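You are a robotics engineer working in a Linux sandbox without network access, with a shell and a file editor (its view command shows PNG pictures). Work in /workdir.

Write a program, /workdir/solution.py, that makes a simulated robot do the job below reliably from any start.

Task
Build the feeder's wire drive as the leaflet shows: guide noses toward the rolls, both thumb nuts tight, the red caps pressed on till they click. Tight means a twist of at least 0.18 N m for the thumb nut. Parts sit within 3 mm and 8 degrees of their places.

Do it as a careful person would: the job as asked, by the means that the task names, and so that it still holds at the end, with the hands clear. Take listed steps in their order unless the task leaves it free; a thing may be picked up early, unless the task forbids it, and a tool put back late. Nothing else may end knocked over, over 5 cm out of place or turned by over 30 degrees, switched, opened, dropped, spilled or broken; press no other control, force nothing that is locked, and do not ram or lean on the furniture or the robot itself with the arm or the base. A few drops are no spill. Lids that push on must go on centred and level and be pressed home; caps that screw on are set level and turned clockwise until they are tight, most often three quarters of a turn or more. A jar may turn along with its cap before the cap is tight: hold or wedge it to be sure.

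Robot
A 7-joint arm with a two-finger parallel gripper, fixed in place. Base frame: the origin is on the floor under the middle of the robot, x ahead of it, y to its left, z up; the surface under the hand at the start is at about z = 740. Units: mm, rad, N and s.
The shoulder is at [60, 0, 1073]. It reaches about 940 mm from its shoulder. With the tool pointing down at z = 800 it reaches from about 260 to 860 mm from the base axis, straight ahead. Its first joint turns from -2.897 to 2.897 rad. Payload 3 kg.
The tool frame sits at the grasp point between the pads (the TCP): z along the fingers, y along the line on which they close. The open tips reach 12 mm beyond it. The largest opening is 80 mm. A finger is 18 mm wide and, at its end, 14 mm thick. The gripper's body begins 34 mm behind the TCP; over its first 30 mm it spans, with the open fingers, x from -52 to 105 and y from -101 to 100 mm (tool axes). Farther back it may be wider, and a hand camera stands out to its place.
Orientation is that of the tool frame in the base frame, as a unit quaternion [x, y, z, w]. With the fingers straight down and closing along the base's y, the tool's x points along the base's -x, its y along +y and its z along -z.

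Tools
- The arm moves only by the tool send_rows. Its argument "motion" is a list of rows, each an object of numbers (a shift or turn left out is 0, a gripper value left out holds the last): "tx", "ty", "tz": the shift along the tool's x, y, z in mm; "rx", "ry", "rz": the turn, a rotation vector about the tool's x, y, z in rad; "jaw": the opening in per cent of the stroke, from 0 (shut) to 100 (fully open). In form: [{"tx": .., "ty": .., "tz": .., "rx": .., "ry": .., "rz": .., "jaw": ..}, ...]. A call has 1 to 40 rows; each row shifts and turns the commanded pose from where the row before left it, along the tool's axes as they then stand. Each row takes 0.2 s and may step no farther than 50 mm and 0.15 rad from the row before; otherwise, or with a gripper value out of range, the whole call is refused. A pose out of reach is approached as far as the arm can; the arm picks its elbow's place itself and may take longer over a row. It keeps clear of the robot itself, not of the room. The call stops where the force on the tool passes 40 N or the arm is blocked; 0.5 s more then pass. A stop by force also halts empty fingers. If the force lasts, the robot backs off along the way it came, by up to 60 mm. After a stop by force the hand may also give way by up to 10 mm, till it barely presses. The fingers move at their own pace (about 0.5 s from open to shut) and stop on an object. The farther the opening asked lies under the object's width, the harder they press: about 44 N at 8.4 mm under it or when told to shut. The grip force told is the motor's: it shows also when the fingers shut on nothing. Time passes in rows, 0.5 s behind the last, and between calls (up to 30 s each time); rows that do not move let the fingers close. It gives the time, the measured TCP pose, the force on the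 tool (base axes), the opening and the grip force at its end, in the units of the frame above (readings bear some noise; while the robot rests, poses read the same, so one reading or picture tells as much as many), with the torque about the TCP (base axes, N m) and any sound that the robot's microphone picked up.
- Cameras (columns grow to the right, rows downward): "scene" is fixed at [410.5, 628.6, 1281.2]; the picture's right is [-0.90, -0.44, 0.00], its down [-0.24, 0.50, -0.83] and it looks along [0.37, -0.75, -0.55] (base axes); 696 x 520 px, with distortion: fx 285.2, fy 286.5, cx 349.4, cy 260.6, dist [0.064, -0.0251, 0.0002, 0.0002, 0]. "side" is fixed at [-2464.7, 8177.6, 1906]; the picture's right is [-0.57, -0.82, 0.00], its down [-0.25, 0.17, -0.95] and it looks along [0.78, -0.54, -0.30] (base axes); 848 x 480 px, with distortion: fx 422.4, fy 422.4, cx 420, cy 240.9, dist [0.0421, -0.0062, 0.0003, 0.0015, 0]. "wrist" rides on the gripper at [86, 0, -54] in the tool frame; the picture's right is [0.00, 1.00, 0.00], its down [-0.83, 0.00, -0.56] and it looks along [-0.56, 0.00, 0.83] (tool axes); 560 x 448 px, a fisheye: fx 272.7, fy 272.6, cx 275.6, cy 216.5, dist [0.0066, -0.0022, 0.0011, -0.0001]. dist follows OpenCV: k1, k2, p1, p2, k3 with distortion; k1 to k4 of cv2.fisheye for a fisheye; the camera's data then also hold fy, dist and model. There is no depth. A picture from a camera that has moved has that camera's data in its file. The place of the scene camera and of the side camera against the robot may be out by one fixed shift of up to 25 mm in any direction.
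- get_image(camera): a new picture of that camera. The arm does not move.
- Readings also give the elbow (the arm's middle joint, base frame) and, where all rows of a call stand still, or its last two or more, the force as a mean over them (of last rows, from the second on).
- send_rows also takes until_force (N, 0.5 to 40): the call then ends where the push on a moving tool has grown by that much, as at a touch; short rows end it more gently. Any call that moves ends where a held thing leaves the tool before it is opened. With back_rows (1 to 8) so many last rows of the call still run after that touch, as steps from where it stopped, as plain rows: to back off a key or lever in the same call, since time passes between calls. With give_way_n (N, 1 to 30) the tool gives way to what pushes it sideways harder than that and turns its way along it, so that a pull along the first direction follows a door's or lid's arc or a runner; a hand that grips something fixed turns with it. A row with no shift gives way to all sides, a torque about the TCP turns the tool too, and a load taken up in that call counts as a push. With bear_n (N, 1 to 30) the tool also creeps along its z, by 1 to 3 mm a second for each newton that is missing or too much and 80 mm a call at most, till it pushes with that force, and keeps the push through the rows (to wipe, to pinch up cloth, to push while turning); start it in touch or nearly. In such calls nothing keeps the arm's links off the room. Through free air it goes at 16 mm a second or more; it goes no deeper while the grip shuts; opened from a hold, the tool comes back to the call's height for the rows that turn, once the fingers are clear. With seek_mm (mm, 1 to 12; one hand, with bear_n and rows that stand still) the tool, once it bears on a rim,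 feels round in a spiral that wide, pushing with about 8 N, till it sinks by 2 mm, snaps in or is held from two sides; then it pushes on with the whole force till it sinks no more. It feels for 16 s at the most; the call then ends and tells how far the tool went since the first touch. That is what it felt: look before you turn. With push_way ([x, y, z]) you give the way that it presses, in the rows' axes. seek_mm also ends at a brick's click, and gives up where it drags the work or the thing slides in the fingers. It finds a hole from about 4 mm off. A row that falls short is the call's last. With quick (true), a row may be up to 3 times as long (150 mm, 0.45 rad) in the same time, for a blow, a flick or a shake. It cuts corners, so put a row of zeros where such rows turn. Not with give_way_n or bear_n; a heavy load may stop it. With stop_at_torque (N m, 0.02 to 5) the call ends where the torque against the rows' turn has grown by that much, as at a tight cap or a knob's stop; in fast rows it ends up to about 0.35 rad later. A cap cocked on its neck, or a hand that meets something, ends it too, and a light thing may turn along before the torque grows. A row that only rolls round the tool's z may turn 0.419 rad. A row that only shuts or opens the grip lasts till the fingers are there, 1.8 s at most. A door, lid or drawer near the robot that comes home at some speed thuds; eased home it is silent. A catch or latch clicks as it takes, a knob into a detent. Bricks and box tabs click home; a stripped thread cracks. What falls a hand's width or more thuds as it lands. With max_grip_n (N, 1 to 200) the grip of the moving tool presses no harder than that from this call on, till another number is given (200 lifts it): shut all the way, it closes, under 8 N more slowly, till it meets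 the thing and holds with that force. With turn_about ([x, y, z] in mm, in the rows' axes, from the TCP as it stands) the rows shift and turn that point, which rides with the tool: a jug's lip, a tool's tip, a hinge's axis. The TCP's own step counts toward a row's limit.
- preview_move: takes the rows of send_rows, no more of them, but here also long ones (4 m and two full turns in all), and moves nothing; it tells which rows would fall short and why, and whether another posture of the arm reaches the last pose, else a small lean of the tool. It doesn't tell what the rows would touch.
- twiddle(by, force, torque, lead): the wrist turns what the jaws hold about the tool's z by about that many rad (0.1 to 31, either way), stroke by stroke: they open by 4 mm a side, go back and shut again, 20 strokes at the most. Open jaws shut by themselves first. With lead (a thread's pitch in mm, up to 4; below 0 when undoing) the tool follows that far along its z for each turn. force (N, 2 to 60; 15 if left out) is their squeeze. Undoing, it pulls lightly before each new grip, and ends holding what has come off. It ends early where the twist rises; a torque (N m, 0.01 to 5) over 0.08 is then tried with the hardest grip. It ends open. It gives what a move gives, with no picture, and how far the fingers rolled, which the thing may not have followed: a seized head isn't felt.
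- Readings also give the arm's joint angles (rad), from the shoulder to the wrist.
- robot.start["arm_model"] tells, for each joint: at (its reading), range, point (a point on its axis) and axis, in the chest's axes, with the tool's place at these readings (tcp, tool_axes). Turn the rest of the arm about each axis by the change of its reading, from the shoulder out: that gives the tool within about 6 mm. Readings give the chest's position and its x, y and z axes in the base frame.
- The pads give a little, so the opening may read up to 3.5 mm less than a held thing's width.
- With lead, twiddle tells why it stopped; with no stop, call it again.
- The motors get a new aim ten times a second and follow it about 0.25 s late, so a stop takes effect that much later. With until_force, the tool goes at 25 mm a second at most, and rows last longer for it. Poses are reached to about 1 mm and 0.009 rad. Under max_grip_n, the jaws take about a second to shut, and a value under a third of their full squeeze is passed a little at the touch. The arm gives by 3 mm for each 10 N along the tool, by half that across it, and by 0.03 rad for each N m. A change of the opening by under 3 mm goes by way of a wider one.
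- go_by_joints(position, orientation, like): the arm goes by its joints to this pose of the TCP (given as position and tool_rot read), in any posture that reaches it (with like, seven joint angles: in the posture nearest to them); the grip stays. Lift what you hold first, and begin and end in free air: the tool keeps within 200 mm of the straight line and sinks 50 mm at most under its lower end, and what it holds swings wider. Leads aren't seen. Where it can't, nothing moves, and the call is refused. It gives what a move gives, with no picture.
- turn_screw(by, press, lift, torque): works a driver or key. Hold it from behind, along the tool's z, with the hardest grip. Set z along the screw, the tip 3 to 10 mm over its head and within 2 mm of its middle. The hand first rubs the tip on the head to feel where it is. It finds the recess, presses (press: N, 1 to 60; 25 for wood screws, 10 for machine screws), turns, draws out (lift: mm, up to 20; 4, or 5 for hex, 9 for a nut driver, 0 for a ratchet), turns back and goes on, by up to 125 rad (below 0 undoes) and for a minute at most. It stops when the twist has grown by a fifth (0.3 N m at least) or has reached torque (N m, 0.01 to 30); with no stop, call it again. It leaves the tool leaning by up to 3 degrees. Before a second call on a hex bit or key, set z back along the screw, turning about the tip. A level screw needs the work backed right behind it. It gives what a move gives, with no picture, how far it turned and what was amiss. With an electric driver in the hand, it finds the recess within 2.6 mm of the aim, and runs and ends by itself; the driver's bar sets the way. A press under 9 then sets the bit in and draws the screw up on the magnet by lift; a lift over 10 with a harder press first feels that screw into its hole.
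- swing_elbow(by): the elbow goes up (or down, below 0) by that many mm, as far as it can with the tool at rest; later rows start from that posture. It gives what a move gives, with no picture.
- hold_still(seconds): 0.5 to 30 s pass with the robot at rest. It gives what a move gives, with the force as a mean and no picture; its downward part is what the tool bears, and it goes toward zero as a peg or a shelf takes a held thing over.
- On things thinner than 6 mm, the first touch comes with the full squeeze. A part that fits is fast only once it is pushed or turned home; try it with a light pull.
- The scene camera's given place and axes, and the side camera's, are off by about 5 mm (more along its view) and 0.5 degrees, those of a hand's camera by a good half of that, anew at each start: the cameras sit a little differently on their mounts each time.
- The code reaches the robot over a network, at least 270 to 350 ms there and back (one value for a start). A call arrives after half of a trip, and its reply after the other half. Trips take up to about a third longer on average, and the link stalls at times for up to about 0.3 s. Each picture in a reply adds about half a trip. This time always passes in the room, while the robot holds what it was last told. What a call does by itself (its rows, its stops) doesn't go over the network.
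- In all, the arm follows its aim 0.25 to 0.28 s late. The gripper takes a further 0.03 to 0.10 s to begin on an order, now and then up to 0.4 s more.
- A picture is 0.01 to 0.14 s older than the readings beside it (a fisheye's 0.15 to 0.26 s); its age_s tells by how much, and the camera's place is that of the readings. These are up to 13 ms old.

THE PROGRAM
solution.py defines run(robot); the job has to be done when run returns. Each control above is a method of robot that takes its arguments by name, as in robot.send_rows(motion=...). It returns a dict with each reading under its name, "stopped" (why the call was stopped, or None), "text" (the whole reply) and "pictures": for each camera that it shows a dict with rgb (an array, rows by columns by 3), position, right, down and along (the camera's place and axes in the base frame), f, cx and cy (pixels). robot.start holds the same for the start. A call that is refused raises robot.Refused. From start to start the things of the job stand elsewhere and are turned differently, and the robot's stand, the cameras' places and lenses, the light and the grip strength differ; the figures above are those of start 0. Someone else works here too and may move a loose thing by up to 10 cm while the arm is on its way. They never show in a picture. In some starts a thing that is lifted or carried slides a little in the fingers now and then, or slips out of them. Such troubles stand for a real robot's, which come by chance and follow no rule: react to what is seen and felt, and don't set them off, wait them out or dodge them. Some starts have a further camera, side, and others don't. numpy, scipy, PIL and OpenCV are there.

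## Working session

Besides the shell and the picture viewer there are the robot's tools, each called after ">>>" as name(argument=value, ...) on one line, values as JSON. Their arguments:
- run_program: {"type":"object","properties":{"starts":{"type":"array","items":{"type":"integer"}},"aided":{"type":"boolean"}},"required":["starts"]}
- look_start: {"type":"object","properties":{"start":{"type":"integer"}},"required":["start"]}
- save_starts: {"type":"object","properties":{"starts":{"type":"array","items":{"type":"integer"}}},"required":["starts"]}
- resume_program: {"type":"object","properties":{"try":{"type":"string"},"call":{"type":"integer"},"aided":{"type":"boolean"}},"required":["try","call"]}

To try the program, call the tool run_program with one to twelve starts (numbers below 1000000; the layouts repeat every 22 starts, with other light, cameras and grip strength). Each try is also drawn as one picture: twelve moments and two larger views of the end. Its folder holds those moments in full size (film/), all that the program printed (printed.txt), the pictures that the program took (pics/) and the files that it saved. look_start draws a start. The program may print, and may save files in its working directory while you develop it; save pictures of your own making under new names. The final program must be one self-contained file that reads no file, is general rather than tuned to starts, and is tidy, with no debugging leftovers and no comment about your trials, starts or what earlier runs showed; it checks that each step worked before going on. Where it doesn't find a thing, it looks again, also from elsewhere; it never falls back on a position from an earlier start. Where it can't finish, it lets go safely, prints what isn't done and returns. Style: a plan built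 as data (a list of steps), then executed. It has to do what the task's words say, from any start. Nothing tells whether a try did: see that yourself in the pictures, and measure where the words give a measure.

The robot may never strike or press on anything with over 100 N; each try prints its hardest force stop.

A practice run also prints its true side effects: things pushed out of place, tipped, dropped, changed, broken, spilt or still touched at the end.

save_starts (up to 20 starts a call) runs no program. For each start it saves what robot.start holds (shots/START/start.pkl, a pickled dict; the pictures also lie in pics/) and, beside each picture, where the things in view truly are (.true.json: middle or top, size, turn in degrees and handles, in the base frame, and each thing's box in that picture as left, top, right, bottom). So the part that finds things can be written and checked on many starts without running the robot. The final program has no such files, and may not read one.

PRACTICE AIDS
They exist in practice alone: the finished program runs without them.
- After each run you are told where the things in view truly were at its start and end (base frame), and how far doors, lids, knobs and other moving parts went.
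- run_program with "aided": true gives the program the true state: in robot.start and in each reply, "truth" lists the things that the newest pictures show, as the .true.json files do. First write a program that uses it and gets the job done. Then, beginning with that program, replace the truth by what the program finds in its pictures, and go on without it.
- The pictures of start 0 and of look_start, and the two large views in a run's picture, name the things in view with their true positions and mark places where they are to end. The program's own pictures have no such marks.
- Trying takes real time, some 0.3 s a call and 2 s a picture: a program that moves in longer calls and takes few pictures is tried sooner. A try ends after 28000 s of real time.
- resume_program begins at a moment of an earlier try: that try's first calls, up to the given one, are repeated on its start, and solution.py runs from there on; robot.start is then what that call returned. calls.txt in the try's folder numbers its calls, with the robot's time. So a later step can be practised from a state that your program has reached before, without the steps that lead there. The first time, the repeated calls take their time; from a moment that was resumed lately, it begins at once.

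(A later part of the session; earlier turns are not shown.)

>>> run_program(starts=[22,1,2,3,4,5,6,7,8,9,10], aided=true)

```text
start 22: the program ran to its end; ended at 67 s after 28 calls; force stops 0; side effects: none; picture: runs/009_start22/film.png
truly, at the start (base frame, mm): roll hub middle [653.0, 278.0, 750.0], turned 0.0 degrees; drive roll middle [597.0, 0.0, 747.0], turned -134.0 degrees; end guide middle [593.0, -157.0, 753.0], turned 167.0 degrees; pressure arm middle [537.0, -305.0, 754.0], turned 76.0 degrees; roll hub middle [724.0, 151.0, 750.0], turned -52.0 degrees; drive roll middle [546.0, 372.0, 747.0], turned 148.0 degrees; end guide middle [838.0, -70.0, 753.0], turned 24.0 degrees; pressure arm middle [575.0, -417.0, 754.0], turned 48.0 degrees; twin guide middle [408.0, -115.0, 753.0], turned 46.0 degrees; thumb nut middle [794.0, 217.0, 752.0], turned -159.0 degrees; keeper cap middle [821.0, -3.0, 749.0], turned 179.0 degrees; thumb nut middle [581.0, 127.0, 752.0], turned -138.0 degrees; keeper cap middle [517.0, -44.0, 749.0], turned 139.0 degrees
truly, at the end (base frame, mm): roll hub middle [653.0, 278.0, 750.0], turned 0.0 degrees; drive roll middle [597.0, 0.0, 747.0], turned -134.0 degrees; end guide middle [593.0, -157.0, 753.0], turned 167.0 degrees; pressure arm middle [537.0, -305.0, 754.0], turned 76.0 degrees; roll hub middle [724.0, 151.0, 750.0], turned -52.0 degrees; drive roll middle [546.0, 372.0, 747.0], turned 148.0 degrees; end guide middle [838.0, -70.0, 753.0], turned 24.0 degrees; pressure arm middle [575.0, -417.0, 754.0], turned 48.0 degrees; twin guide middle [408.0, -115.0, 753.0], turned 46.0 degrees; thumb nut middle [794.0, 217.0, 752.0], turned -159.0 degrees; keeper cap middle [821.0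, -3.0, 749.0], turned 179.0 degrees; thumb nut middle [581.0, 127.0, 752.0], turned -138.0 degrees; keeper cap middle [517.0, -44.0, 749.0], turned 139.0 degrees; leaflet middle [999.0, 0.0, 873.0], turned -91.0 degrees
1.27 1.15 [698.79   1.2  801.35] 0.11 0.29 [ 86.12   0.1  -54.23] [-0.04 -1.15] [-0. -0.  0.] [0. 0. 0.]

start 1: the program ran to its end; ended at 69 s after 29 calls; force stops 0; side effects: none; picture: runs/009_start1/film.png
truly, at the start (base frame, mm): roll hub middle [491.0, 702.0, 750.0], turned 70.0 degrees; drive roll middle [417.0, 721.0, 747.0], turned -67.0 degrees; end guide middle [786.0, 379.0, 753.0], turned -99.0 degrees; pressure arm middle [696.0, 490.0, 754.0], turned 121.0 degrees; roll hub middle [333.0, 508.0, 750.0], turned 115.0 degrees; drive roll middle [455.0, 403.0, 747.0], turned 142.0 degrees; end guide middle [725.0, 416.0, 753.0], turned -47.0 degrees; pressure arm middle [563.0, 166.0, 754.0], turned -5.0 degrees; twin guide middle [704.0, 304.0, 753.0], turned -159.0 degrees; thumb nut middle [577.0, 566.0, 752.0], turned 61.0 degrees; keeper cap middle [597.0, 297.0, 749.0], turned 58.0 degrees; thumb nut middle [226.0, 663.0, 752.0], turned 62.0 degrees; keeper cap middle [506.0, 281.0, 749.0], turned 151.0 degrees
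truly, at the end (base frame, mm): roll hub middle [491.0, 702.0, 750.0], turned 70.0 degrees; drive roll middle [417.0, 721.0, 747.0], turned -67.0 degrees; end guide middle [786.0, 379.0, 753.0], turned -99.0 degrees; pressure arm middle [696.0, 490.0, 754.0], turned 121.0 degrees; roll hub middle [333.0, 508.0, 750.0], turned 115.0 degrees; drive roll middle [455.0, 403.0, 747.0], turned 142.0 degrees; end guide middle [725.0, 416.0, 753.0], turned -47.0 degrees; pressure arm middle [563.0, 166.0, 754.0], turned -5.0 degrees; twin guide middle [704.0, 304.0, 753.0], turned -159.0 degrees; thumb nut middle [577.0, 566.0, 752.0], turned 61.0 degrees; keeper cap middle [597.0, 297.0, 749.0], turned 58.0 degrees; thumb nut middle [226.0, 663.0, 752.0], turned 62.0 degrees; keeper cap middle [506.0, 281.0, 749.0], turned 151.0 degrees; leaflet middle [734.0, 674.0, 873.0], turned -46.0 degrees
1.20 1.04 [528.12 457.23 801.61] 44.90 0.63 [ 86.3   -0.15 -54.09] [-1.1   0.32] [1.16 1.26 3.79] [-5.48  3.38  1.67]

start 2: the program ran to its end; ended at 64 s after 28 calls; force stops 0; side effects: none; picture: runs/009_start2/film.png
truly, at the start (base frame, mm): roll hub middle [436.0, 370.0, 750.0], turned 137.0 degrees; drive roll middle [395.0, 316.0, 747.0], turned 168.0 degrees; end guide middle [806.0, 349.0, 753.0], turned 85.0 degrees; pressure arm middle [688.0, 409.0, 754.0], turned -177.0 degrees; roll hub middle [432.0, 689.0, 750.0], turned -152.0 degrees; drive roll middle [618.0, 500.0, 747.0], turned -31.0 degrees; end guide middle [511.0, 307.0, 753.0], turned -163.0 degrees; pressure arm middle [621.0, 273.0, 754.0], turned 77.0 degrees; twin guide middle [546.0, 656.0, 753.0], turned 121.0 degrees; thumb nut middle [145.0, 535.0, 752.0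], turned 31.0 degrees; keeper cap middle [724.0, 475.0, 749.0], turned -150.0 degrees; thumb nut middle [249.0, 811.0, 752.0], turned 21.0 degrees; keeper cap middle [733.0, 188.0, 749.0], turned 111.0 degrees
truly, at the end (base frame, mm): roll hub middle [436.0, 370.0, 750.0], turned 137.0 degrees; drive roll middle [395.0, 316.0, 747.0], turned 168.0 degrees; end guide middle [806.0, 349.0, 753.0], turned 85.0 degrees; pressure arm middle [688.0, 409.0, 754.0], turned -177.0 degrees; roll hub middle [432.0, 689.0, 750.0], turned -152.0 degrees; drive roll middle [618.0, 500.0, 747.0], turned -31.0 degrees; end guide middle [511.0, 307.0, 753.0], turned -163.0 degrees; pressure arm middle [621.0, 273.0, 754.0], turned 77.0 degrees; twin guide middle [546.0, 656.0, 753.0], turned 121.0 degrees; thumb nut middle [145.0, 535.0, 752.0], turned 31.0 degrees; keeper cap middle [724.0, 475.0, 749.0], turned -150.0 degrees; thumb nut middle [249.0, 811.0, 752.0], turned 21.0 degrees; keeper cap middle [733.0, 188.0, 749.0], turned 111.0 degrees
1.27 1.04 [492.65 493.06 802.08] 44.92 0.57 [ 86.16   0.02 -54.06] [0.11 1.05] [ 2.03 -2.1   0.92] [ 3.29 10.52 -6.12]

start 3: the program crashed; ended at 50 s after 20 calls; force stops 0; side effects: none; picture: runs/009_start3/film.png
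truly, at the start (base frame, mm): drive roll middle [622.0, 386.0, 747.0], turned -119.0 degrees; end guide middle [783.0, -125.0, 753.0], turned 90.0 degrees; pressure arm middle [543.0, 12.0, 754.0], turned -34.0 degrees; roll hub middle [578.0, 109.0, 750.0], turned -165.0 degrees; drive roll middle [822.0, 271.0, 747.0], turned 120.0 degrees; end guide middle [836.0, 5.0, 753.0], turned -106.0 degrees; pressure arm middle [544.0, -102.0, 754.0], turned -87.0 degrees; twin guide middle [837.0, -289.0, 753.0], turned -169.0 degrees; thumb nut middle [727.0, 298.0, 752.0], turned -115.0 degrees; keeper cap middle [719.0, 215.0, 749.0], turned 61.0 degrees; thumb nut middle [593.0, 263.0, 752.0], turned 133.0 degrees; keeper cap middle [853.0, -92.0, 749.0], turned -98.0 degrees
truly, at the end (base frame, mm): roll hub middle [775.0, 47.0, 750.0], turned -156.0 degrees; drive roll middle [622.0, 386.0, 747.0], turned -119.0 degrees; end guide middle [783.0, -125.0, 753.0], turned 90.0 degrees; pressure arm middle [543.0, 12.0, 754.0], turned -34.0 degrees; roll hub middle [578.0, 109.0, 750.0], turned -165.0 degrees; drive roll middle [822.0, 271.0, 747.0], turned 120.0 degrees; end guide middle [836.0, 5.0, 753.0], turned -106.0 degrees; pressure arm middle [544.0, -102.0, 754.0], turned -87.0 degrees; twin guide middle [837.0, -289.0, 753.0], turned -169.0 degrees; thumb nut middle [727.0, 298.0, 752.0], turned -115.0 degrees; keeper cap middle [719.0, 215.0, 749.0], turned 61.0 degrees; thumb nut middle [593.0, 263.0, 752.0], turned 133.0 degrees; keeper cap middle [853.0, -92.0, 749.0], turned -98.0 degrees; leaflet middle [1015.0, 111.0, 873.0], turned -89.0 degrees
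1.29 1.14 [696.72  50.23 802.01] -0.01 0.61 [ 86.09   0.06 -54.07] [ 0.09 -0.8 ] [1.48 0.24 2.22] [ 0.1   1.21 -4.12]
Traceback (most recent call last):
  File "solution.py", line 697, in run
    go(downward(a.chain.shoulder*[1,1,0]+r*heading(az+da*DEG)+1000*Z,az+da*DEG,pitch*DEG)); look('survey')
    ~~^^^^^^^^^^^^^^^^^^^^^^^^^^^^^^^^^^^^^^^^^^^^^^^^^^^^^^^^^^^^^^^^^^^^^^^^^^^^^^^^^^^^
  File "solution.py", line 686, in go
    def go(t,h=900): a.move(a.route(a.aim,t,h)); a.straighten()
                     ~~~~~~^^^^^^^^^^^^^^^^^^^^
  File "solution.py", line 601, in move
    raise Trouble(f"the hand did not arrive ({self.stopped or 'it fell short'})")
<run_path>.Trouble: the hand did not arrive (it fell short)

start 4: the program ran to its end; ended at 68 s after 29 calls; force stops 0; side effects: none; picture: runs/009_start4/film.png
truly, at the start (base frame, mm): roll hub middle [568.0, 336.0, 750.0], turned -32.0 degrees; drive roll middle [728.0, -67.0, 747.0], turned -161.0 degrees; pressure arm middle [636.0, -114.0, 754.0], turned 51.0 degrees; roll hub middle [526.0, -29.0, 750.0], turned 82.0 degrees; drive roll middle [472.0, 181.0, 747.0], turned -27.0 degrees; end guide middle [793.0, -72.0, 753.0], turned 1.0 degrees; pressure arm middle [537.0, -176.0, 754.0], turned -48.0 degrees; twin guide middle [464.0, -232.0, 753.0], turned -63.0 degrees; thumb nut middle [691.0, 315.0, 752.0], turned -96.0 degrees; keeper cap middle [792.0, 149.0, 749.0], turned 58.0 degrees; thumb nut middle [780.0, 312.0, 752.0], turned -58.0 degrees; keeper cap middle [473.0, 30.0, 749.0], turned -175.0 degrees
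truly, at the end (base frame, mm): roll hub middle [568.0, 336.0, 750.0], turned -32.0 degrees; drive roll middle [728.0, -67.0, 747.0], turned -161.0 degrees; pressure arm middle [636.0, -114.0, 754.0], turned 51.0 degrees; roll hub middle [526.0, -29.0, 750.0], turned 82.0 degrees; drive roll middle [472.0, 181.0, 747.0], turned -27.0 degrees; end guide middle [793.0, -72.0, 753.0], turned 1.0 degrees; pressure arm middle [537.0, -176.0, 754.0], turned -48.0 degrees; twin guide middle [464.0, -232.0, 753.0], turned -63.0 degrees; thumb nut middle [691.0, 315.0, 752.0], turned -96.0 degrees; keeper cap middle [792.0, 149.0, 749.0], turned 58.0 degrees; thumb nut middle [780.0, 312.0, 752.0], turned -58.0 degrees; keeper cap middle [473.0, 30.0, 749.0], turned -175.0 degrees; leaflet middle [957.0, 88.0, 873.0], turned -86.0 degrees
1.28 1.08 [646.7  101.89 800.  ] 0.03 0.35 [ 86.39   0.2  -54.05] [-0.69  0.34] [-0. -0. -0.] [0. 0. 0.]

start 5: the program ran to its end; ended at 67 s after 28 calls; force stops 0; side effects: none; picture: runs/009_start5/film.png
truly, at the start (base frame, mm): roll hub middle [792.0, 30.0, 750.0], turned 94.0 degrees; drive roll middle [461.0, 64.0, 747.0], turned 156.0 degrees; end guide middle [857.0, -238.0, 753.0], turned -20.0 degrees; pressure arm middle [557.0, -26.0, 754.0], turned -167.0 degrees; roll hub middle [594.0, 232.0, 750.0], turned 99.0 degrees; drive roll middle [542.0, 53.0, 747.0], turned 128.0 degrees; end guide middle [606.0, -297.0, 753.0], turned -91.0 degrees; pressure arm middle [704.0, -276.0, 754.0], turned 76.0 degrees; twin guide middle [556.0, -183.0, 753.0], turned -99.0 degrees; thumb nut middle [746.0, 242.0, 752.0], turned -138.0 degrees; keeper cap middle [493.0, -200.0, 749.0], turned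 -93.0 degrees; thumb nut middle [766.0, 143.0, 752.0], turned -9.0 degrees; keeper cap middle [811.0, -320.0, 749.0], turned -134.0 degrees
truly, at the end (base frame, mm): roll hub middle [792.0, 30.0, 750.0], turned 94.0 degrees; drive roll middle [461.0, 64.0, 747.0], turned 156.0 degrees; end guide middle [857.0, -238.0, 753.0], turned -20.0 degrees; pressure arm middle [557.0, -26.0, 754.0], turned -167.0 degrees; roll hub middle [594.0, 232.0, 750.0], turned 99.0 degrees; drive roll middle [542.0, 53.0, 747.0], turned 128.0 degrees; end guide middle [606.0, -297.0, 753.0], turned -91.0 degrees; pressure arm middle [704.0, -276.0, 754.0], turned 76.0 degrees; twin guide middle [556.0, -183.0, 753.0], turned -99.0 degrees; thumb nut middle [746.0, 242.0, 752.0], turned -138.0 degrees; keeper cap middle [493.0, -200.0, 749.0], turned -93.0 degrees; thumb nut middle [766.0, 143.0, 752.0], turned -9.0 degrees; keeper cap middle [811.0, -320.0, 749.0], turned -134.0 degrees; leaflet middle [958.0, 79.0, 873.0], turned -87.0 degrees
1.26 1.11 [647.88   1.14 797.4 ] -0.18 0.44 [ 86.31  -0.09 -54.19] [0.72 0.19] [-0.  0.  0.] [-0. -0. -0.]

start 6: the program crashed; ended at 55 s after 21 calls; force stops 0; side effects: none; picture: runs/009_start6/film.png
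truly, at the start (base frame, mm): roll hub middle [565.0, 310.0, 750.0], turned -125.0 degrees; drive roll middle [556.0, 143.0, 747.0], turned 62.0 degrees; end guide middle [857.0, -10.0, 753.0], turned 43.0 degrees; pressure arm middle [530.0, -55.0, 754.0], turned 120.0 degrees; roll hub middle [457.0, 325.0, 750.0], turned 162.0 degrees; drive roll middle [783.0, 160.0, 747.0], turned 60.0 degrees; end guide middle [649.0, -97.0, 753.0], turned 174.0 degrees; pressure arm middle [836.0, -226.0, 754.0], turned -3.0 degrees; twin guide middle [716.0, -111.0, 753.0], turned 8.0 degrees; thumb nut middle [755.0, 351.0, 752.0], turned 133.0 degrees; keeper cap middle [795.0, -147.0, 749.0], turned 46.0 degrees; thumb nut middle [605.0, 249.0, 752.0], turned 70.0 degrees; keeper cap middle [601.0, 29.0, 749.0], turned -25.0 degrees
truly, at the end (base frame, mm): roll hub middle [565.0, 310.0, 750.0], turned -125.0 degrees; drive roll middle [556.0, 143.0, 747.0], turned 62.0 degrees; end guide middle [857.0, -10.0, 753.0], turned 43.0 degrees; pressure arm middle [530.0, -55.0, 754.0], turned 120.0 degrees; roll hub middle [457.0, 325.0, 750.0], turned 162.0 degrees; drive roll middle [783.0, 160.0, 747.0], turned 60.0 degrees; end guide middle [649.0, -97.0, 753.0], turned 174.0 degrees; pressure arm middle [836.0, -226.0, 754.0], turned -3.0 degrees; twin guide middle [716.0, -111.0, 753.0], turned 8.0 degrees; thumb nut middle [755.0, 351.0, 752.0], turned 133.0 degrees; keeper cap middle [795.0, -147.0, 749.0], turned 46.0 degrees; thumb nut middle [605.0, 249.0, 752.0], turned 70.0 degrees; keeper cap middle [601.0, 29.0, 749.0], turned -25.0 degrees; leaflet middle [1009.0, 83.0, 873.0], turned -95.0 degrees
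1.16 1.13 [696.66 100.35 801.39] -0.20 0.62 [ 86.3   -0.01 -54.31] [0.35 0.96] [-0.03  0.97  3.08] [-0.76 -3.08 -1.43]
Traceback (most recent call last):
  File "solution.py", line 697, in run
    go(downward(a.chain.shoulder*[1,1,0]+r*heading(az+da*DEG)+1000*Z,az+da*DEG,pitch*DEG)); look('survey')
    ~~^^^^^^^^^^^^^^^^^^^^^^^^^^^^^^^^^^^^^^^^^^^^^^^^^^^^^^^^^^^^^^^^^^^^^^^^^^^^^^^^^^^^
  File "solution.py", line 686, in go
    def go(t,h=900): a.move(a.route(a.aim,t,h)); a.straighten()
                     ~~~~~~^^^^^^^^^^^^^^^^^^^^
  File "solution.py", line 601, in move
    raise Trouble(f"the hand did not arrive ({self.stopped or 'it fell short'})")
<run_path>.Trouble: the hand did not arrive (it fell short)

start 7: the program ran to its end; ended at 64 s after 27 calls; force stops 0; side effects: none; picture: runs/009_start7/film.png
truly, at the start (base frame, mm): roll hub middle [517.0, 212.0, 750.0], turned -1.0 degrees; drive roll middle [712.0, 256.0, 747.0], turned 129.0 degrees; end guide middle [575.0, -264.0, 753.0], turned 91.0 degrees; pressure arm middle [573.0, -188.0, 754.0], turned -141.0 degrees; roll hub middle [756.0, 97.0, 750.0], turned 64.0 degrees; drive roll middle [741.0, 25.0, 747.0], turned -97.0 degrees; end guide middle [766.0, -87.0, 753.0], turned -65.0 degrees; pressure arm middle [707.0, -269.0, 754.0], turned -93.0 degrees; twin guide middle [837.0, -143.0, 753.0], turned -90.0 degrees; thumb nut middle [424.0, 183.0, 752.0], turned -132.0 degrees; keeper cap middle [741.0, -206.0, 749.0], turned -149.0 degrees; thumb nut middle [623.0, 332.0, 752.0], turned 23.0 degrees; keeper cap middle [523.0, -273.0, 749.0], turned -4.0 degrees
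truly, at the end (base frame, mm): roll hub middle [517.0, 212.0, 750.0], turned -1.0 degrees; drive roll middle [712.0, 256.0, 747.0], turned 129.0 degrees; end guide middle [575.0, -264.0, 753.0], turned 91.0 degrees; pressure arm middle [573.0, -188.0, 754.0], turned -141.0 degrees; roll hub middle [756.0, 97.0, 750.0], turned 64.0 degrees; drive roll middle [741.0, 25.0, 747.0], turned -97.0 degrees; end guide middle [766.0, -87.0, 753.0], turned -65.0 degrees; pressure arm middle [707.0, -269.0, 754.0], turned -93.0 degrees; twin guide middle [837.0, -143.0, 753.0], turned -90.0 degrees; thumb nut middle [424.0, 183.0, 752.0], turned -132.0 degrees; keeper cap middle [741.0, -206.0, 749.0], turned -149.0 degrees; thumb nut middle [623.0, 332.0, 752.0], turned 23.0 degrees; keeper cap middle [523.0, -273.0, 749.0], turned -4.0 degrees; leaflet middle [972.0, -23.0, 873.0], turned -92.0 degrees
1.28 1.07 [649.52  -3.93 799.99] -0.13 0.25 [ 86.03   0.03 -54.22] [ 0.06 -0.8 ] [-0. -0.  0.] [0. 0. 0.]

start 8: the program ran to its end; ended at 72 s after 29 calls; force stops 0; side effects: none; picture: runs/009_start8/film.png
truly, at the start (base frame, mm): roll hub middle [352.0, 491.0, 750.0], turned 96.0 degrees; drive roll middle [140.0, 782.0, 747.0], turned 10.0 degrees; end guide middle [734.0, 468.0, 753.0], turned -61.0 degrees; pressure arm middle [388.0, 314.0, 754.0], turned -100.0 degrees; roll hub middle [306.0, 807.0, 750.0], turned -49.0 degrees; drive roll middle [206.0, 587.0, 747.0], turned 156.0 degrees; end guide middle [587.0, 483.0, 753.0], turned 31.0 degrees; pressure arm middle [514.0, 457.0, 754.0], turned -129.0 degrees; twin guide middle [555.0, 342.0, 753.0], turned 29.0 degrees; thumb nut middle [95.0, 568.0, 752.0], turned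 -87.0 degrees; keeper cap middle [525.0, 622.0, 749.0], turned -38.0 degrees; thumb nut middle [191.0, 716.0, 752.0], turned 115.0 degrees; keeper cap middle [610.0, 422.0, 749.0], turned 112.0 degrees
truly, at the end (base frame, mm): roll hub middle [352.0, 491.0, 750.0], turned 96.0 degrees; drive roll middle [140.0, 782.0, 747.0], turned 10.0 degrees; end guide middle [734.0, 468.0, 753.0], turned -61.0 degrees; pressure arm middle [388.0, 314.0, 754.0], turned -100.0 degrees; roll hub middle [306.0, 807.0, 750.0], turned -49.0 degrees; drive roll middle [206.0, 587.0, 747.0], turned 156.0 degrees; end guide middle [587.0, 483.0, 753.0], turned 31.0 degrees; pressure arm middle [514.0, 457.0, 754.0], turned -129.0 degrees; twin guide middle [555.0, 342.0, 753.0], turned 29.0 degrees; thumb nut middle [95.0, 568.0, 752.0], turned -87.0 degrees; keeper cap middle [525.0, 622.0, 749.0], turned -38.0 degrees; thumb nut middle [191.0, 716.0, 752.0], turned 115.0 degrees; keeper cap middle [610.0, 422.0, 749.0], turned 112.0 degrees; leaflet middle [625.0, 747.0, 873.0], turned -44.0 degrees
1.12 0.93 [386.48 598.82 802.49] 44.99 0.59 [ 86.18   0.01 -54.24] [-0.01  0.71] [ 0.38 -1.15  1.82] [ 0.11  0.58 -6.79]

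start 9: the program ran to its end; ended at 67 s after 29 calls; force stops 0; side effects: none; picture: runs/009_start9/film.png
truly, at the start (base frame, mm): roll hub middle [105.0, 471.0, 750.0], turned -175.0 degrees; drive roll middle [352.0, 826.0, 747.0], turned -87.0 degrees; end guide middle [355.0, 425.0, 753.0], turned 123.0 degrees; pressure arm middle [731.0, 455.0, 754.0], turned -26.0 degrees; roll hub middle [169.0, 718.0, 750.0], turned -119.0 degrees; drive roll middle [268.0, 756.0, 747.0], turned 30.0 degrees; end guide middle [405.0, 440.0, 753.0], turned 134.0 degrees; pressure arm middle [582.0, 513.0, 754.0], turned 54.0 degrees; twin guide middle [529.0, 469.0, 753.0], turned 177.0 degrees; thumb nut middle [389.0, 725.0, 752.0], turned -132.0 degrees; keeper cap middle [558.0, 397.0, 749.0], turned -57.0 degrees; thumb nut middle [456.0, 753.0, 752.0], turned 18.0 degrees; keeper cap middle [405.0, 361.0, 749.0], turned -166.0 degrees
truly, at the end (base frame, mm): roll hub middle [105.0, 471.0, 750.0], turned -175.0 degrees; drive roll middle [352.0, 826.0, 747.0], turned -87.0 degrees; end guide middle [355.0, 425.0, 753.0], turned 123.0 degrees; pressure arm middle [731.0, 455.0, 754.0], turned -26.0 degrees; roll hub middle [169.0, 718.0, 750.0], turned -119.0 degrees; drive roll middle [268.0, 756.0, 747.0], turned 30.0 degrees; end guide middle [405.0, 440.0, 753.0], turned 134.0 degrees; pressure arm middle [582.0, 513.0, 754.0], turned 54.0 degrees; twin guide middle [529.0, 469.0, 753.0], turned 177.0 degrees; thumb nut middle [389.0, 725.0, 752.0], turned -132.0 degrees; keeper cap middle [558.0, 397.0, 749.0], turned -57.0 degrees; thumb nut middle [456.0, 753.0, 752.0], turned 18.0 degrees; keeper cap middle [405.0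, 361.0, 749.0], turned -166.0 degrees
1.24 0.92 [383.24 597.67 801.67] 44.90 0.26 [ 86.07   0.07 -54.22] [-1.05 -0.21] [-0. -0. -0.] [0. 0. 0.]

start 10: the program ran to its end; ended at 62 s after 27 calls; force stops 0; side effects: none; picture: runs/009_start10/film.png
truly, at the start (base frame, mm): roll hub middle [722.0, 461.0, 750.0], turned -64.0 degrees; drive roll middle [777.0, 218.0, 747.0], turned 24.0 degrees; end guide middle [370.0, 45.0, 753.0], turned 140.0 degrees; pressure arm middle [823.0, -232.0, 754.0], turned 15.0 degrees; roll hub middle [436.0, 299.0, 750.0], turned 48.0 degrees; drive roll middle [797.0, 299.0, 747.0], turned 118.0 degrees; end guide middle [831.0, -151.0, 753.0], turned 101.0 degrees; pressure arm middle [626.0, -117.0, 754.0], turned -7.0 degrees; twin guide middle [499.0, 132.0, 753.0], turned -33.0 degrees; thumb nut middle [799.0, 85.0, 752.0], turned 17.0 degrees; keeper cap middle [752.0, -10.0, 749.0], turned -11.0 degrees; thumb nut middle [685.0, 318.0, 752.0], turned 10.0 degrees; keeper cap middle [547.0, -128.0, 749.0], turned -78.0 degrees
truly, at the end (base frame, mm): roll hub middle [722.0, 461.0, 750.0], turned -64.0 degrees; drive roll middle [777.0, 218.0, 747.0], turned 24.0 degrees; end guide middle [370.0, 45.0, 753.0], turned 140.0 degrees; pressure arm middle [823.0, -232.0, 754.0], turned 15.0 degrees; roll hub middle [436.0, 299.0, 750.0], turned 48.0 degrees; drive roll middle [797.0, 299.0, 747.0], turned 118.0 degrees; end guide middle [831.0, -151.0, 753.0], turned 101.0 degrees; pressure arm middle [626.0, -117.0, 754.0], turned -7.0 degrees; twin guide middle [499.0, 132.0, 753.0], turned -33.0 degrees; thumb nut middle [799.0, 85.0, 752.0], turned 17.0 degrees; keeper cap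 middle [752.0, -10.0, 749.0], turned -11.0 degrees; thumb nut middle [685.0, 318.0, 752.0], turned 10.0 degrees; keeper cap middle [547.0, -128.0, 749.0], turned -78.0 degrees; leaflet middle [961.0, 141.0, 873.0], turned -92.0 degrees
1.25 1.04 [645.68  99.77 801.61] 1.77 0.45 [ 86.27  -0.19 -54.28] [-0.43 -0.7 ] [-0.69  1.43  4.67] [ -2.39  11.91 -26.32]
```

```bash
cd /workdir && ls && wc -l src/* && cat src/a_geometry.py src/b_models.py
```

```text
__pycache__
ba.py
base.py
build.sh
c5.py
c6.py
coarse.py
dev.py
dims.py
geo.py
layouts.pkl
mont.py
pics
runs
shots
solution.py
src
start0
tmp
  235 src/a_geometry.py
   75 src/b_models.py
  125 src/c_vision.py
   31 src/d_finding.py
  169 src/e_arm.py
   43 src/f_eye.py
  678 total
"""Builds the feeder's wire drive: hubs, rolls, thumb nuts, guides, pressure arms, caps.

Every thing is a set of boxes and cones. The same models serve to find the things in the wrist
camera's pictures and to keep the hand clear of them. Units: mm, rad, N. Poses are 4 x 4 matrices.
"""
import functools
import itertools
from collections import namedtuple

import cv2
import numpy as np
from numpy.linalg import inv, norm
from scipy.optimize import least_squares
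from scipy.spatial.transform import Rotation

DEG = np.pi / 180
X, Y, Z = np.eye(3)


# ---------------------------------------------------------------------------------- geometry

def pose(position=(0, 0, 0), turn=(0, 0, 0)):
    frame = np.eye(4)
    frame[:3, :3] = cv2.Rodrigues(np.array(turn, float))[0]
    frame[:3, 3] = position
    return frame


def spin(turn):
    return pose(turn=turn)


def apply(frame, points):
    return np.asarray(points, float) @ frame[:3, :3].T + frame[:3, 3]


def rotvec(frame):
    return Rotation.from_matrix(frame[:3, :3]).as_rotvec()


def moved(frame, shift=(0, 0, 0), turn=(0, 0, 0), about=None):
    """The frame turned about a point (its origin by default) and shifted, in the outer axes."""
    about = frame[:3, 3] if about is None else about
    return pose(about + shift, turn) @ pose(-about) @ frame


def apart(first, second):
    """Distance and angle between two poses."""
    return norm(first[:3, 3] - second[:3, 3]), norm(rotvec(inv(first) @ second))


def unit(vectors):
    return vectors / (norm(vectors, axis=-1, keepdims=True) + 1e-12)


def wrap(angle, period=2 * np.pi):
    return (angle + period / 2) % period - period / 2


def bearing(vector):
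    return np.arctan2(vector[1], vector[0])


def heading(angle):
    return np.array([np.cos(angle), np.sin(angle), 0.0])


def swing(source, target):
    """The smallest rotation vector that takes one direction to another."""
    axis = np.cross(source, target)
    angle = np.arctan2(norm(axis), np.dot(source, target))
    return angle * unit(axis if norm(axis) > 1e-9 else np.cross(source, np.roll(source, 1)))


def outline(corners, gap=2.0):
    """Points with their directions, as rows of six, along a closed polygon."""
    corners = np.array(corners, float)
    return np.vstack([segment(a, b, gap) for a, b in zip(corners, np.roll(corners, -1, 0))])


def segment(start, end, gap=2.0):
    count = int(np.clip(round(norm(end - start) / gap), 1, 50))
    share = (np.arange(count)[:, None] + 0.5) / count
    return np.hstack([start + share * (end - start), np.tile(unit(end - start), (count, 1))])


def circle(centre, radius, gap=2.0):
    angles = np.linspace(0, 2 * np.pi, max(8, int(2 * np.pi * radius / gap)), endpoint=False)
    outward = np.stack([np.cos(angles), np.sin(angles), 0 * angles], 1)
    return np.hstack([np.array(centre) + radius * outward, np.cross(Z, outward)])


def rectangle(xs, ys, z):
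    return outline([(xs[0], ys[0], z), (xs[1], ys[0], z), (xs[1], ys[1], z), (xs[0], ys[1], z)])


def carried(frame, edges):
    return np.hstack([apply(frame, edges[:, :3]), edges[:, 3:] @ frame[:3, :3].T])


def slab(starts, rays, low, high):
    """Where rays enter and leave the space between two parallel planes."""
    rays = np.where(abs(rays) < 1e-9, 1e-9, rays)
    first, second = (low - starts) / rays, (high - starts) / rays
    return np.minimum(first, second), np.maximum(first, second)


def outside(excess):
    """Signed distance from a solid, given how far a point lies beyond each pair of its faces."""
    return norm(np.maximum(excess, 0), axis=-1) + np.minimum(excess.max(-1), 0)


class Box:
    def __init__(self, xs, ys, zs, paint="grey"):
        self.low, self.high = np.sort(np.array([xs, ys, zs], float)).T
        self.paint = paint
        uprights = [segment(np.array([x, y, zs[0]]), np.array([x, y, zs[1]]))
                    for x in xs for y in ys]
        self.creases = np.vstack([rectangle(xs, ys, z) for z in zs] + uprights)
        self.hull = np.vstack([self.creases[::2, :3], list(itertools.product(xs, ys, zs))])

    def edges(self, eye):
        return self.creases

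    def distance(self, points):
        return outside(np.maximum(self.low - points, points - self.high))

    def blocks(self, points, eye, skin):
        enter, leave = slab(points, eye - points, self.low - skin, self.high + skin)
        return np.maximum(enter.max(-1), 0) < np.minimum(leave.min(-1), 1)


class Cone:
    """A cylinder or a cut cone."""

    def __init__(self, foot, length, radius, end_radius=None, axis=Z, paint="grey"):
        self.frame = pose(foot, swing(Z, axis))
        self.back = inv(self.frame)
        self.length, self.radius, self.paint = length, radius, paint
        self.end_radius = radius if end_radius is None else end_radius
        self.slope = (self.end_radius - radius) / length
        rims = [circle((0, 0, 0), radius), circle((0, 0, length), self.end_radius)]
        sides = [self.side(angle) for angle in np.arange(0, 2 * np.pi, min(1.57, 6 / radius))]
        self.creases = carried(self.frame, np.vstack(rims))
        self.hull = np.vstack([self.creases] + sides)[::2, :3]

    def side(self, angle):
        out = heading(angle)
        line = segment(self.radius * out, self.end_radius * out + self.length * Z)
        return carried(self.frame, line)

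    def edges(self, eye):
        eye = apply(self.back, eye)
        cosine = (self.radius + self.slope * eye[2]) / (norm(eye[:2]) + 1e-9)
        if abs(cosine) >= 1:
            return self.creases
        sides = [self.side(bearing(eye) + way * np.arccos(cosine)) for way in (-1, 1)]
        return np.vstack([self.creases] + sides)

    def distance(self, points):
        local = apply(self.back, points)
        height = local[..., 2]
        radius = self.radius + self.slope * np.clip(height, 0, self.length)
        return outside(np.stack([norm(local[..., :2], axis=-1) - radius,
                                 np.maximum(-height, height - self.length)], -1))

    def blocks(self, points, eye, skin):
        starts = apply(self.back, points)
        rays = apply(self.back, eye) - starts
        enter, leave = slab(starts[:, 2], rays[:, 2], -skin, self.length + skin)
        enter, leave = np.maximum(enter, 0), np.minimum(leave, 1)
        radius, growth = self.radius + skin + self.slope * starts[:, 2], self.slope * rays[:, 2]
        nearest = ((radius * growth - (starts * rays)[:, :2].sum(1))
                   / ((rays * rays)[:, :2].sum(1) - growth ** 2 + 1e-9))
        shares = np.array([enter, leave, np.clip(nearest, enter, leave)])
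        off_axis = norm(starts[:, :2] + shares[..., None] * rays[:, :2], axis=-1)
        return (enter < leave) & (off_axis < radius + growth * shares).any(0)


class Shape:
    """Solids with clear edges, further lines drawn on them, and solids that only take up room."""

    def __init__(self, solids, marks=(), bulk=()):
        self.drawn, self.marks, self.solids = list(solids), list(marks), list(solids) + list(bulk)
        self.hull = np.vstack([solid.hull for solid in self.solids])
        self.middle = (self.hull.min(0) + self.hull.max(0)) / 2
        self.radius = norm(self.hull - self.middle, axis=1).max()

    def edges(self, eye):
        edges = np.vstack([solid.edges(eye) for solid in self.drawn] + self.marks)
        return edges[~self.blocks(edges[:, :3], eye, -0.15)]

    def distance(self, points):
        return np.min([solid.distance(points) for solid in self.solids], 0)

    def blocks(self, points, eye, skin):
        return np.any([solid.blocks(points, eye, skin) for solid in self.solids], 0)


class Body:
    """A shape at a pose."""

    def __init__(self, shape, frame, kind=None):
        self.shape, self.frame, self.kind = shape, frame, kind

    @property
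    def middle(self):
        return apply(self.frame, self.shape.middle)

    @property
    def hull(self):
        return apply(self.frame, self.shape.hull)

    def at(self, frame):
        return Body(self.shape, frame, self.kind)

    def distance(self, points):
        return self.shape.distance(apply(inv(self.frame), points))

    def blocks(self, points, eye, skin=1.0):
        back = inv(self.frame)
        return self.shape.blocks(apply(back, points), apply(back, eye), skin)

    def gap(self, other, enough):
        """The distance between two bodies, or `enough` where it is greater than that."""
        if norm(self.middle - other.middle) > self.shape.radius + other.shape.radius + enough:
            return enough
        for first, second in ((self, other), (other, self)):
            points = apply(inv(first.frame) @ second.frame, second.shape.hull)
            extent = first.shape.hull.max(0) - first.shape.middle + max(enough, 0)
            points = points[(abs(points - first.shape.middle) < extent).all(1)]
            if len(points):
                enough = min(enough, first.shape.distance(points).min())
        return enough


# ------------------------------------------------------------------------------------ models

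# The feeder's frame: origin on top of the plate in its middle, x away from the label, z up.
PLATE_HEIGHT = 62
SHAFT_X, SHAFT_Y = -27.0, 36.0
WIRE_X, POCKET_Y = -6.5, 81.0
PIN_X, SHORT_PIN_Y, TALL_PIN_Y = 38.0, 16.0, 56.0


def feeder_shape():
    solids = []
    marks = [rectangle((-62, 62), (-111, 111), 0), rectangle((-60.9, -49.5), (-50, 50), 0.3)]
    bulk = [Box((-62, 62), (-111, 111), (-8, 0)), Box((-53, 40), (-60, 60), (-50, -8)),
            Cone((20, -40, -34), 82, 22.3, axis=X)]
    for side in (-1, 1):
        y = side * SHAFT_Y
        solids += [Cone((SHAFT_X, y, 0), 3, 13),
                   Box((SHAFT_X - 4.9, SHAFT_X + 4.9), (y - 4.9, y + 4.9), (3, 19))]
        bulk += [Cone((SHAFT_X, y, 19), 14.5, 3),
                 Box((-58, 58), (side * 100, side * 106), (-62, -8)),
                 Box((-58, 58), (side * 100, side * 132), (-62, -58))]
        bulk += [Cone((x, side * 120, -58), 5, 7) for x in (-40, 40)]
        for y, height in ((side * SHORT_PIN_Y, 21), (side * TALL_PIN_Y, 37)):
            solids += [Cone((PIN_X, y, 0), height - 2, 3.9),
                       Cone((PIN_X, y, height - 2), 2, 3.9, 2.2)]
    for y, half in ((-POCKET_Y, 11.5), (0, 7.5), (POCKET_Y, 11.5)):
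        for way in (-1, 1):
            bulk += [Box((WIRE_X + way * 7.6, WIRE_X + way * 11.6), (y - half, y + half), (0, 7)),
                     Box((WIRE_X - 7.5, WIRE_X + 7.5),
                         (y + way * half, y + way * (half + 4)), (0, 7))]
    return Shape(solids, marks, bulk)


def nose(root, way, length):
    return [Cone((root, 0, 16), 3, 4, axis=way * X, paint="brass"),
            Cone((root + 3 * way, 0, 16), length - 3, 4, 1.6, axis=way * X, paint="brass")]


@functools.lru_cache(None)
def hand_shape(width):
    """The gripper with its camera and the wrist, in the tool's frame."""
    solids = [Box((-17.5, 17.5), (-101, 101), (-38, -34)),
              Box((-19.7, 19.7), (-101, 101), (-50, -37)),
              Box((-25, 25), (-103, 101), (-75, -50)), Box((-31, 31), (-104, 101), (-126, -75)),
              Box((-52, -19), (-18, 18), (-92, -44.5)), Box((24, 80), (-7, 7), (-100, -62)),
              Box((88, 100), (-13, 13), (-57, -48)), Box((76, 110), (-13, 13), (-84, -56)),
              Cone((0, 0, -250), 150, 48)]
    for side in (-1, 1):
        inner = side * width / 2
        solids += [Box((-9, 9), (inner, inner + side * 14), (-8, 12)),
                   Box((-10, 10), (inner + side * 2, inner + side * 20), (-20, -8)),
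                   Box((-10.5, 10.5), (inner + side * 2, inner + side * 26), (-34, -20))]
    return Shape(solids)


FEEDER = feeder_shape()
LEAFLET_LEAN = 30 * DEG
LEAFLET = Shape([], [outline([(0, -210, 6), (0, 210, 6), (0, 210, 306), (0, -210, 306)])],
                [Box((0, 4), (-210, 210), (0, 306))])

HUB = Shape([Cone((0, 0, 0), 5, 17, paint="brass"), Cone((0, 0, 5), 13.5, 11, paint="brass"),
             Cone((0, 0, 18.5), 1.5, 11, 9.8, paint="brass")],
            [rectangle((-5.3, 5.3), (-5.3, 5.3), 20)])
ROLL = Shape([Cone((0, 0, 0), 14, 20)], [circle((0, 0, 14), r) for r in (11.5, 14.9, 18)])
NUT = Shape([Cone((0, 0, 0), 3, 14), Cone((0, 0, 8), 16, 13.6)], bulk=[Cone((0, 0, 3), 5, 9)])
CAP = Shape([Cone((0, 0, 0), 16, 8.8, paint="red"), Cone((0, 0, 16), 2, 8.8, 7, paint="red")])
TWIN_GUIDE = Shape([Box((-7, 7), (-7, 7), (0, 26))] + nose(7, 1, 14) + nose(-7, -1, 14))
END_GUIDE = Shape([Box((-11, 11), (-7, 7), (0, 26), "blue")] + nose(11, 1, 18))
ARM = Shape([Box((-9, 9), (-29, 29), (0, 28)), Cone((-29, 0, 9.5), 13, 15),
             Cone((-29, 0, 24), 4, 9), Box((-29, -9), (-9, 9), (24, 28)),
             Cone((-29, 0, 28), 1.2, 3.9)],
            [circle((0, side * 20, 28), 4.7) for side in (-1, 1)],
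            [Box((-36, -9), (-9, 9), (0, 8.5))])
```

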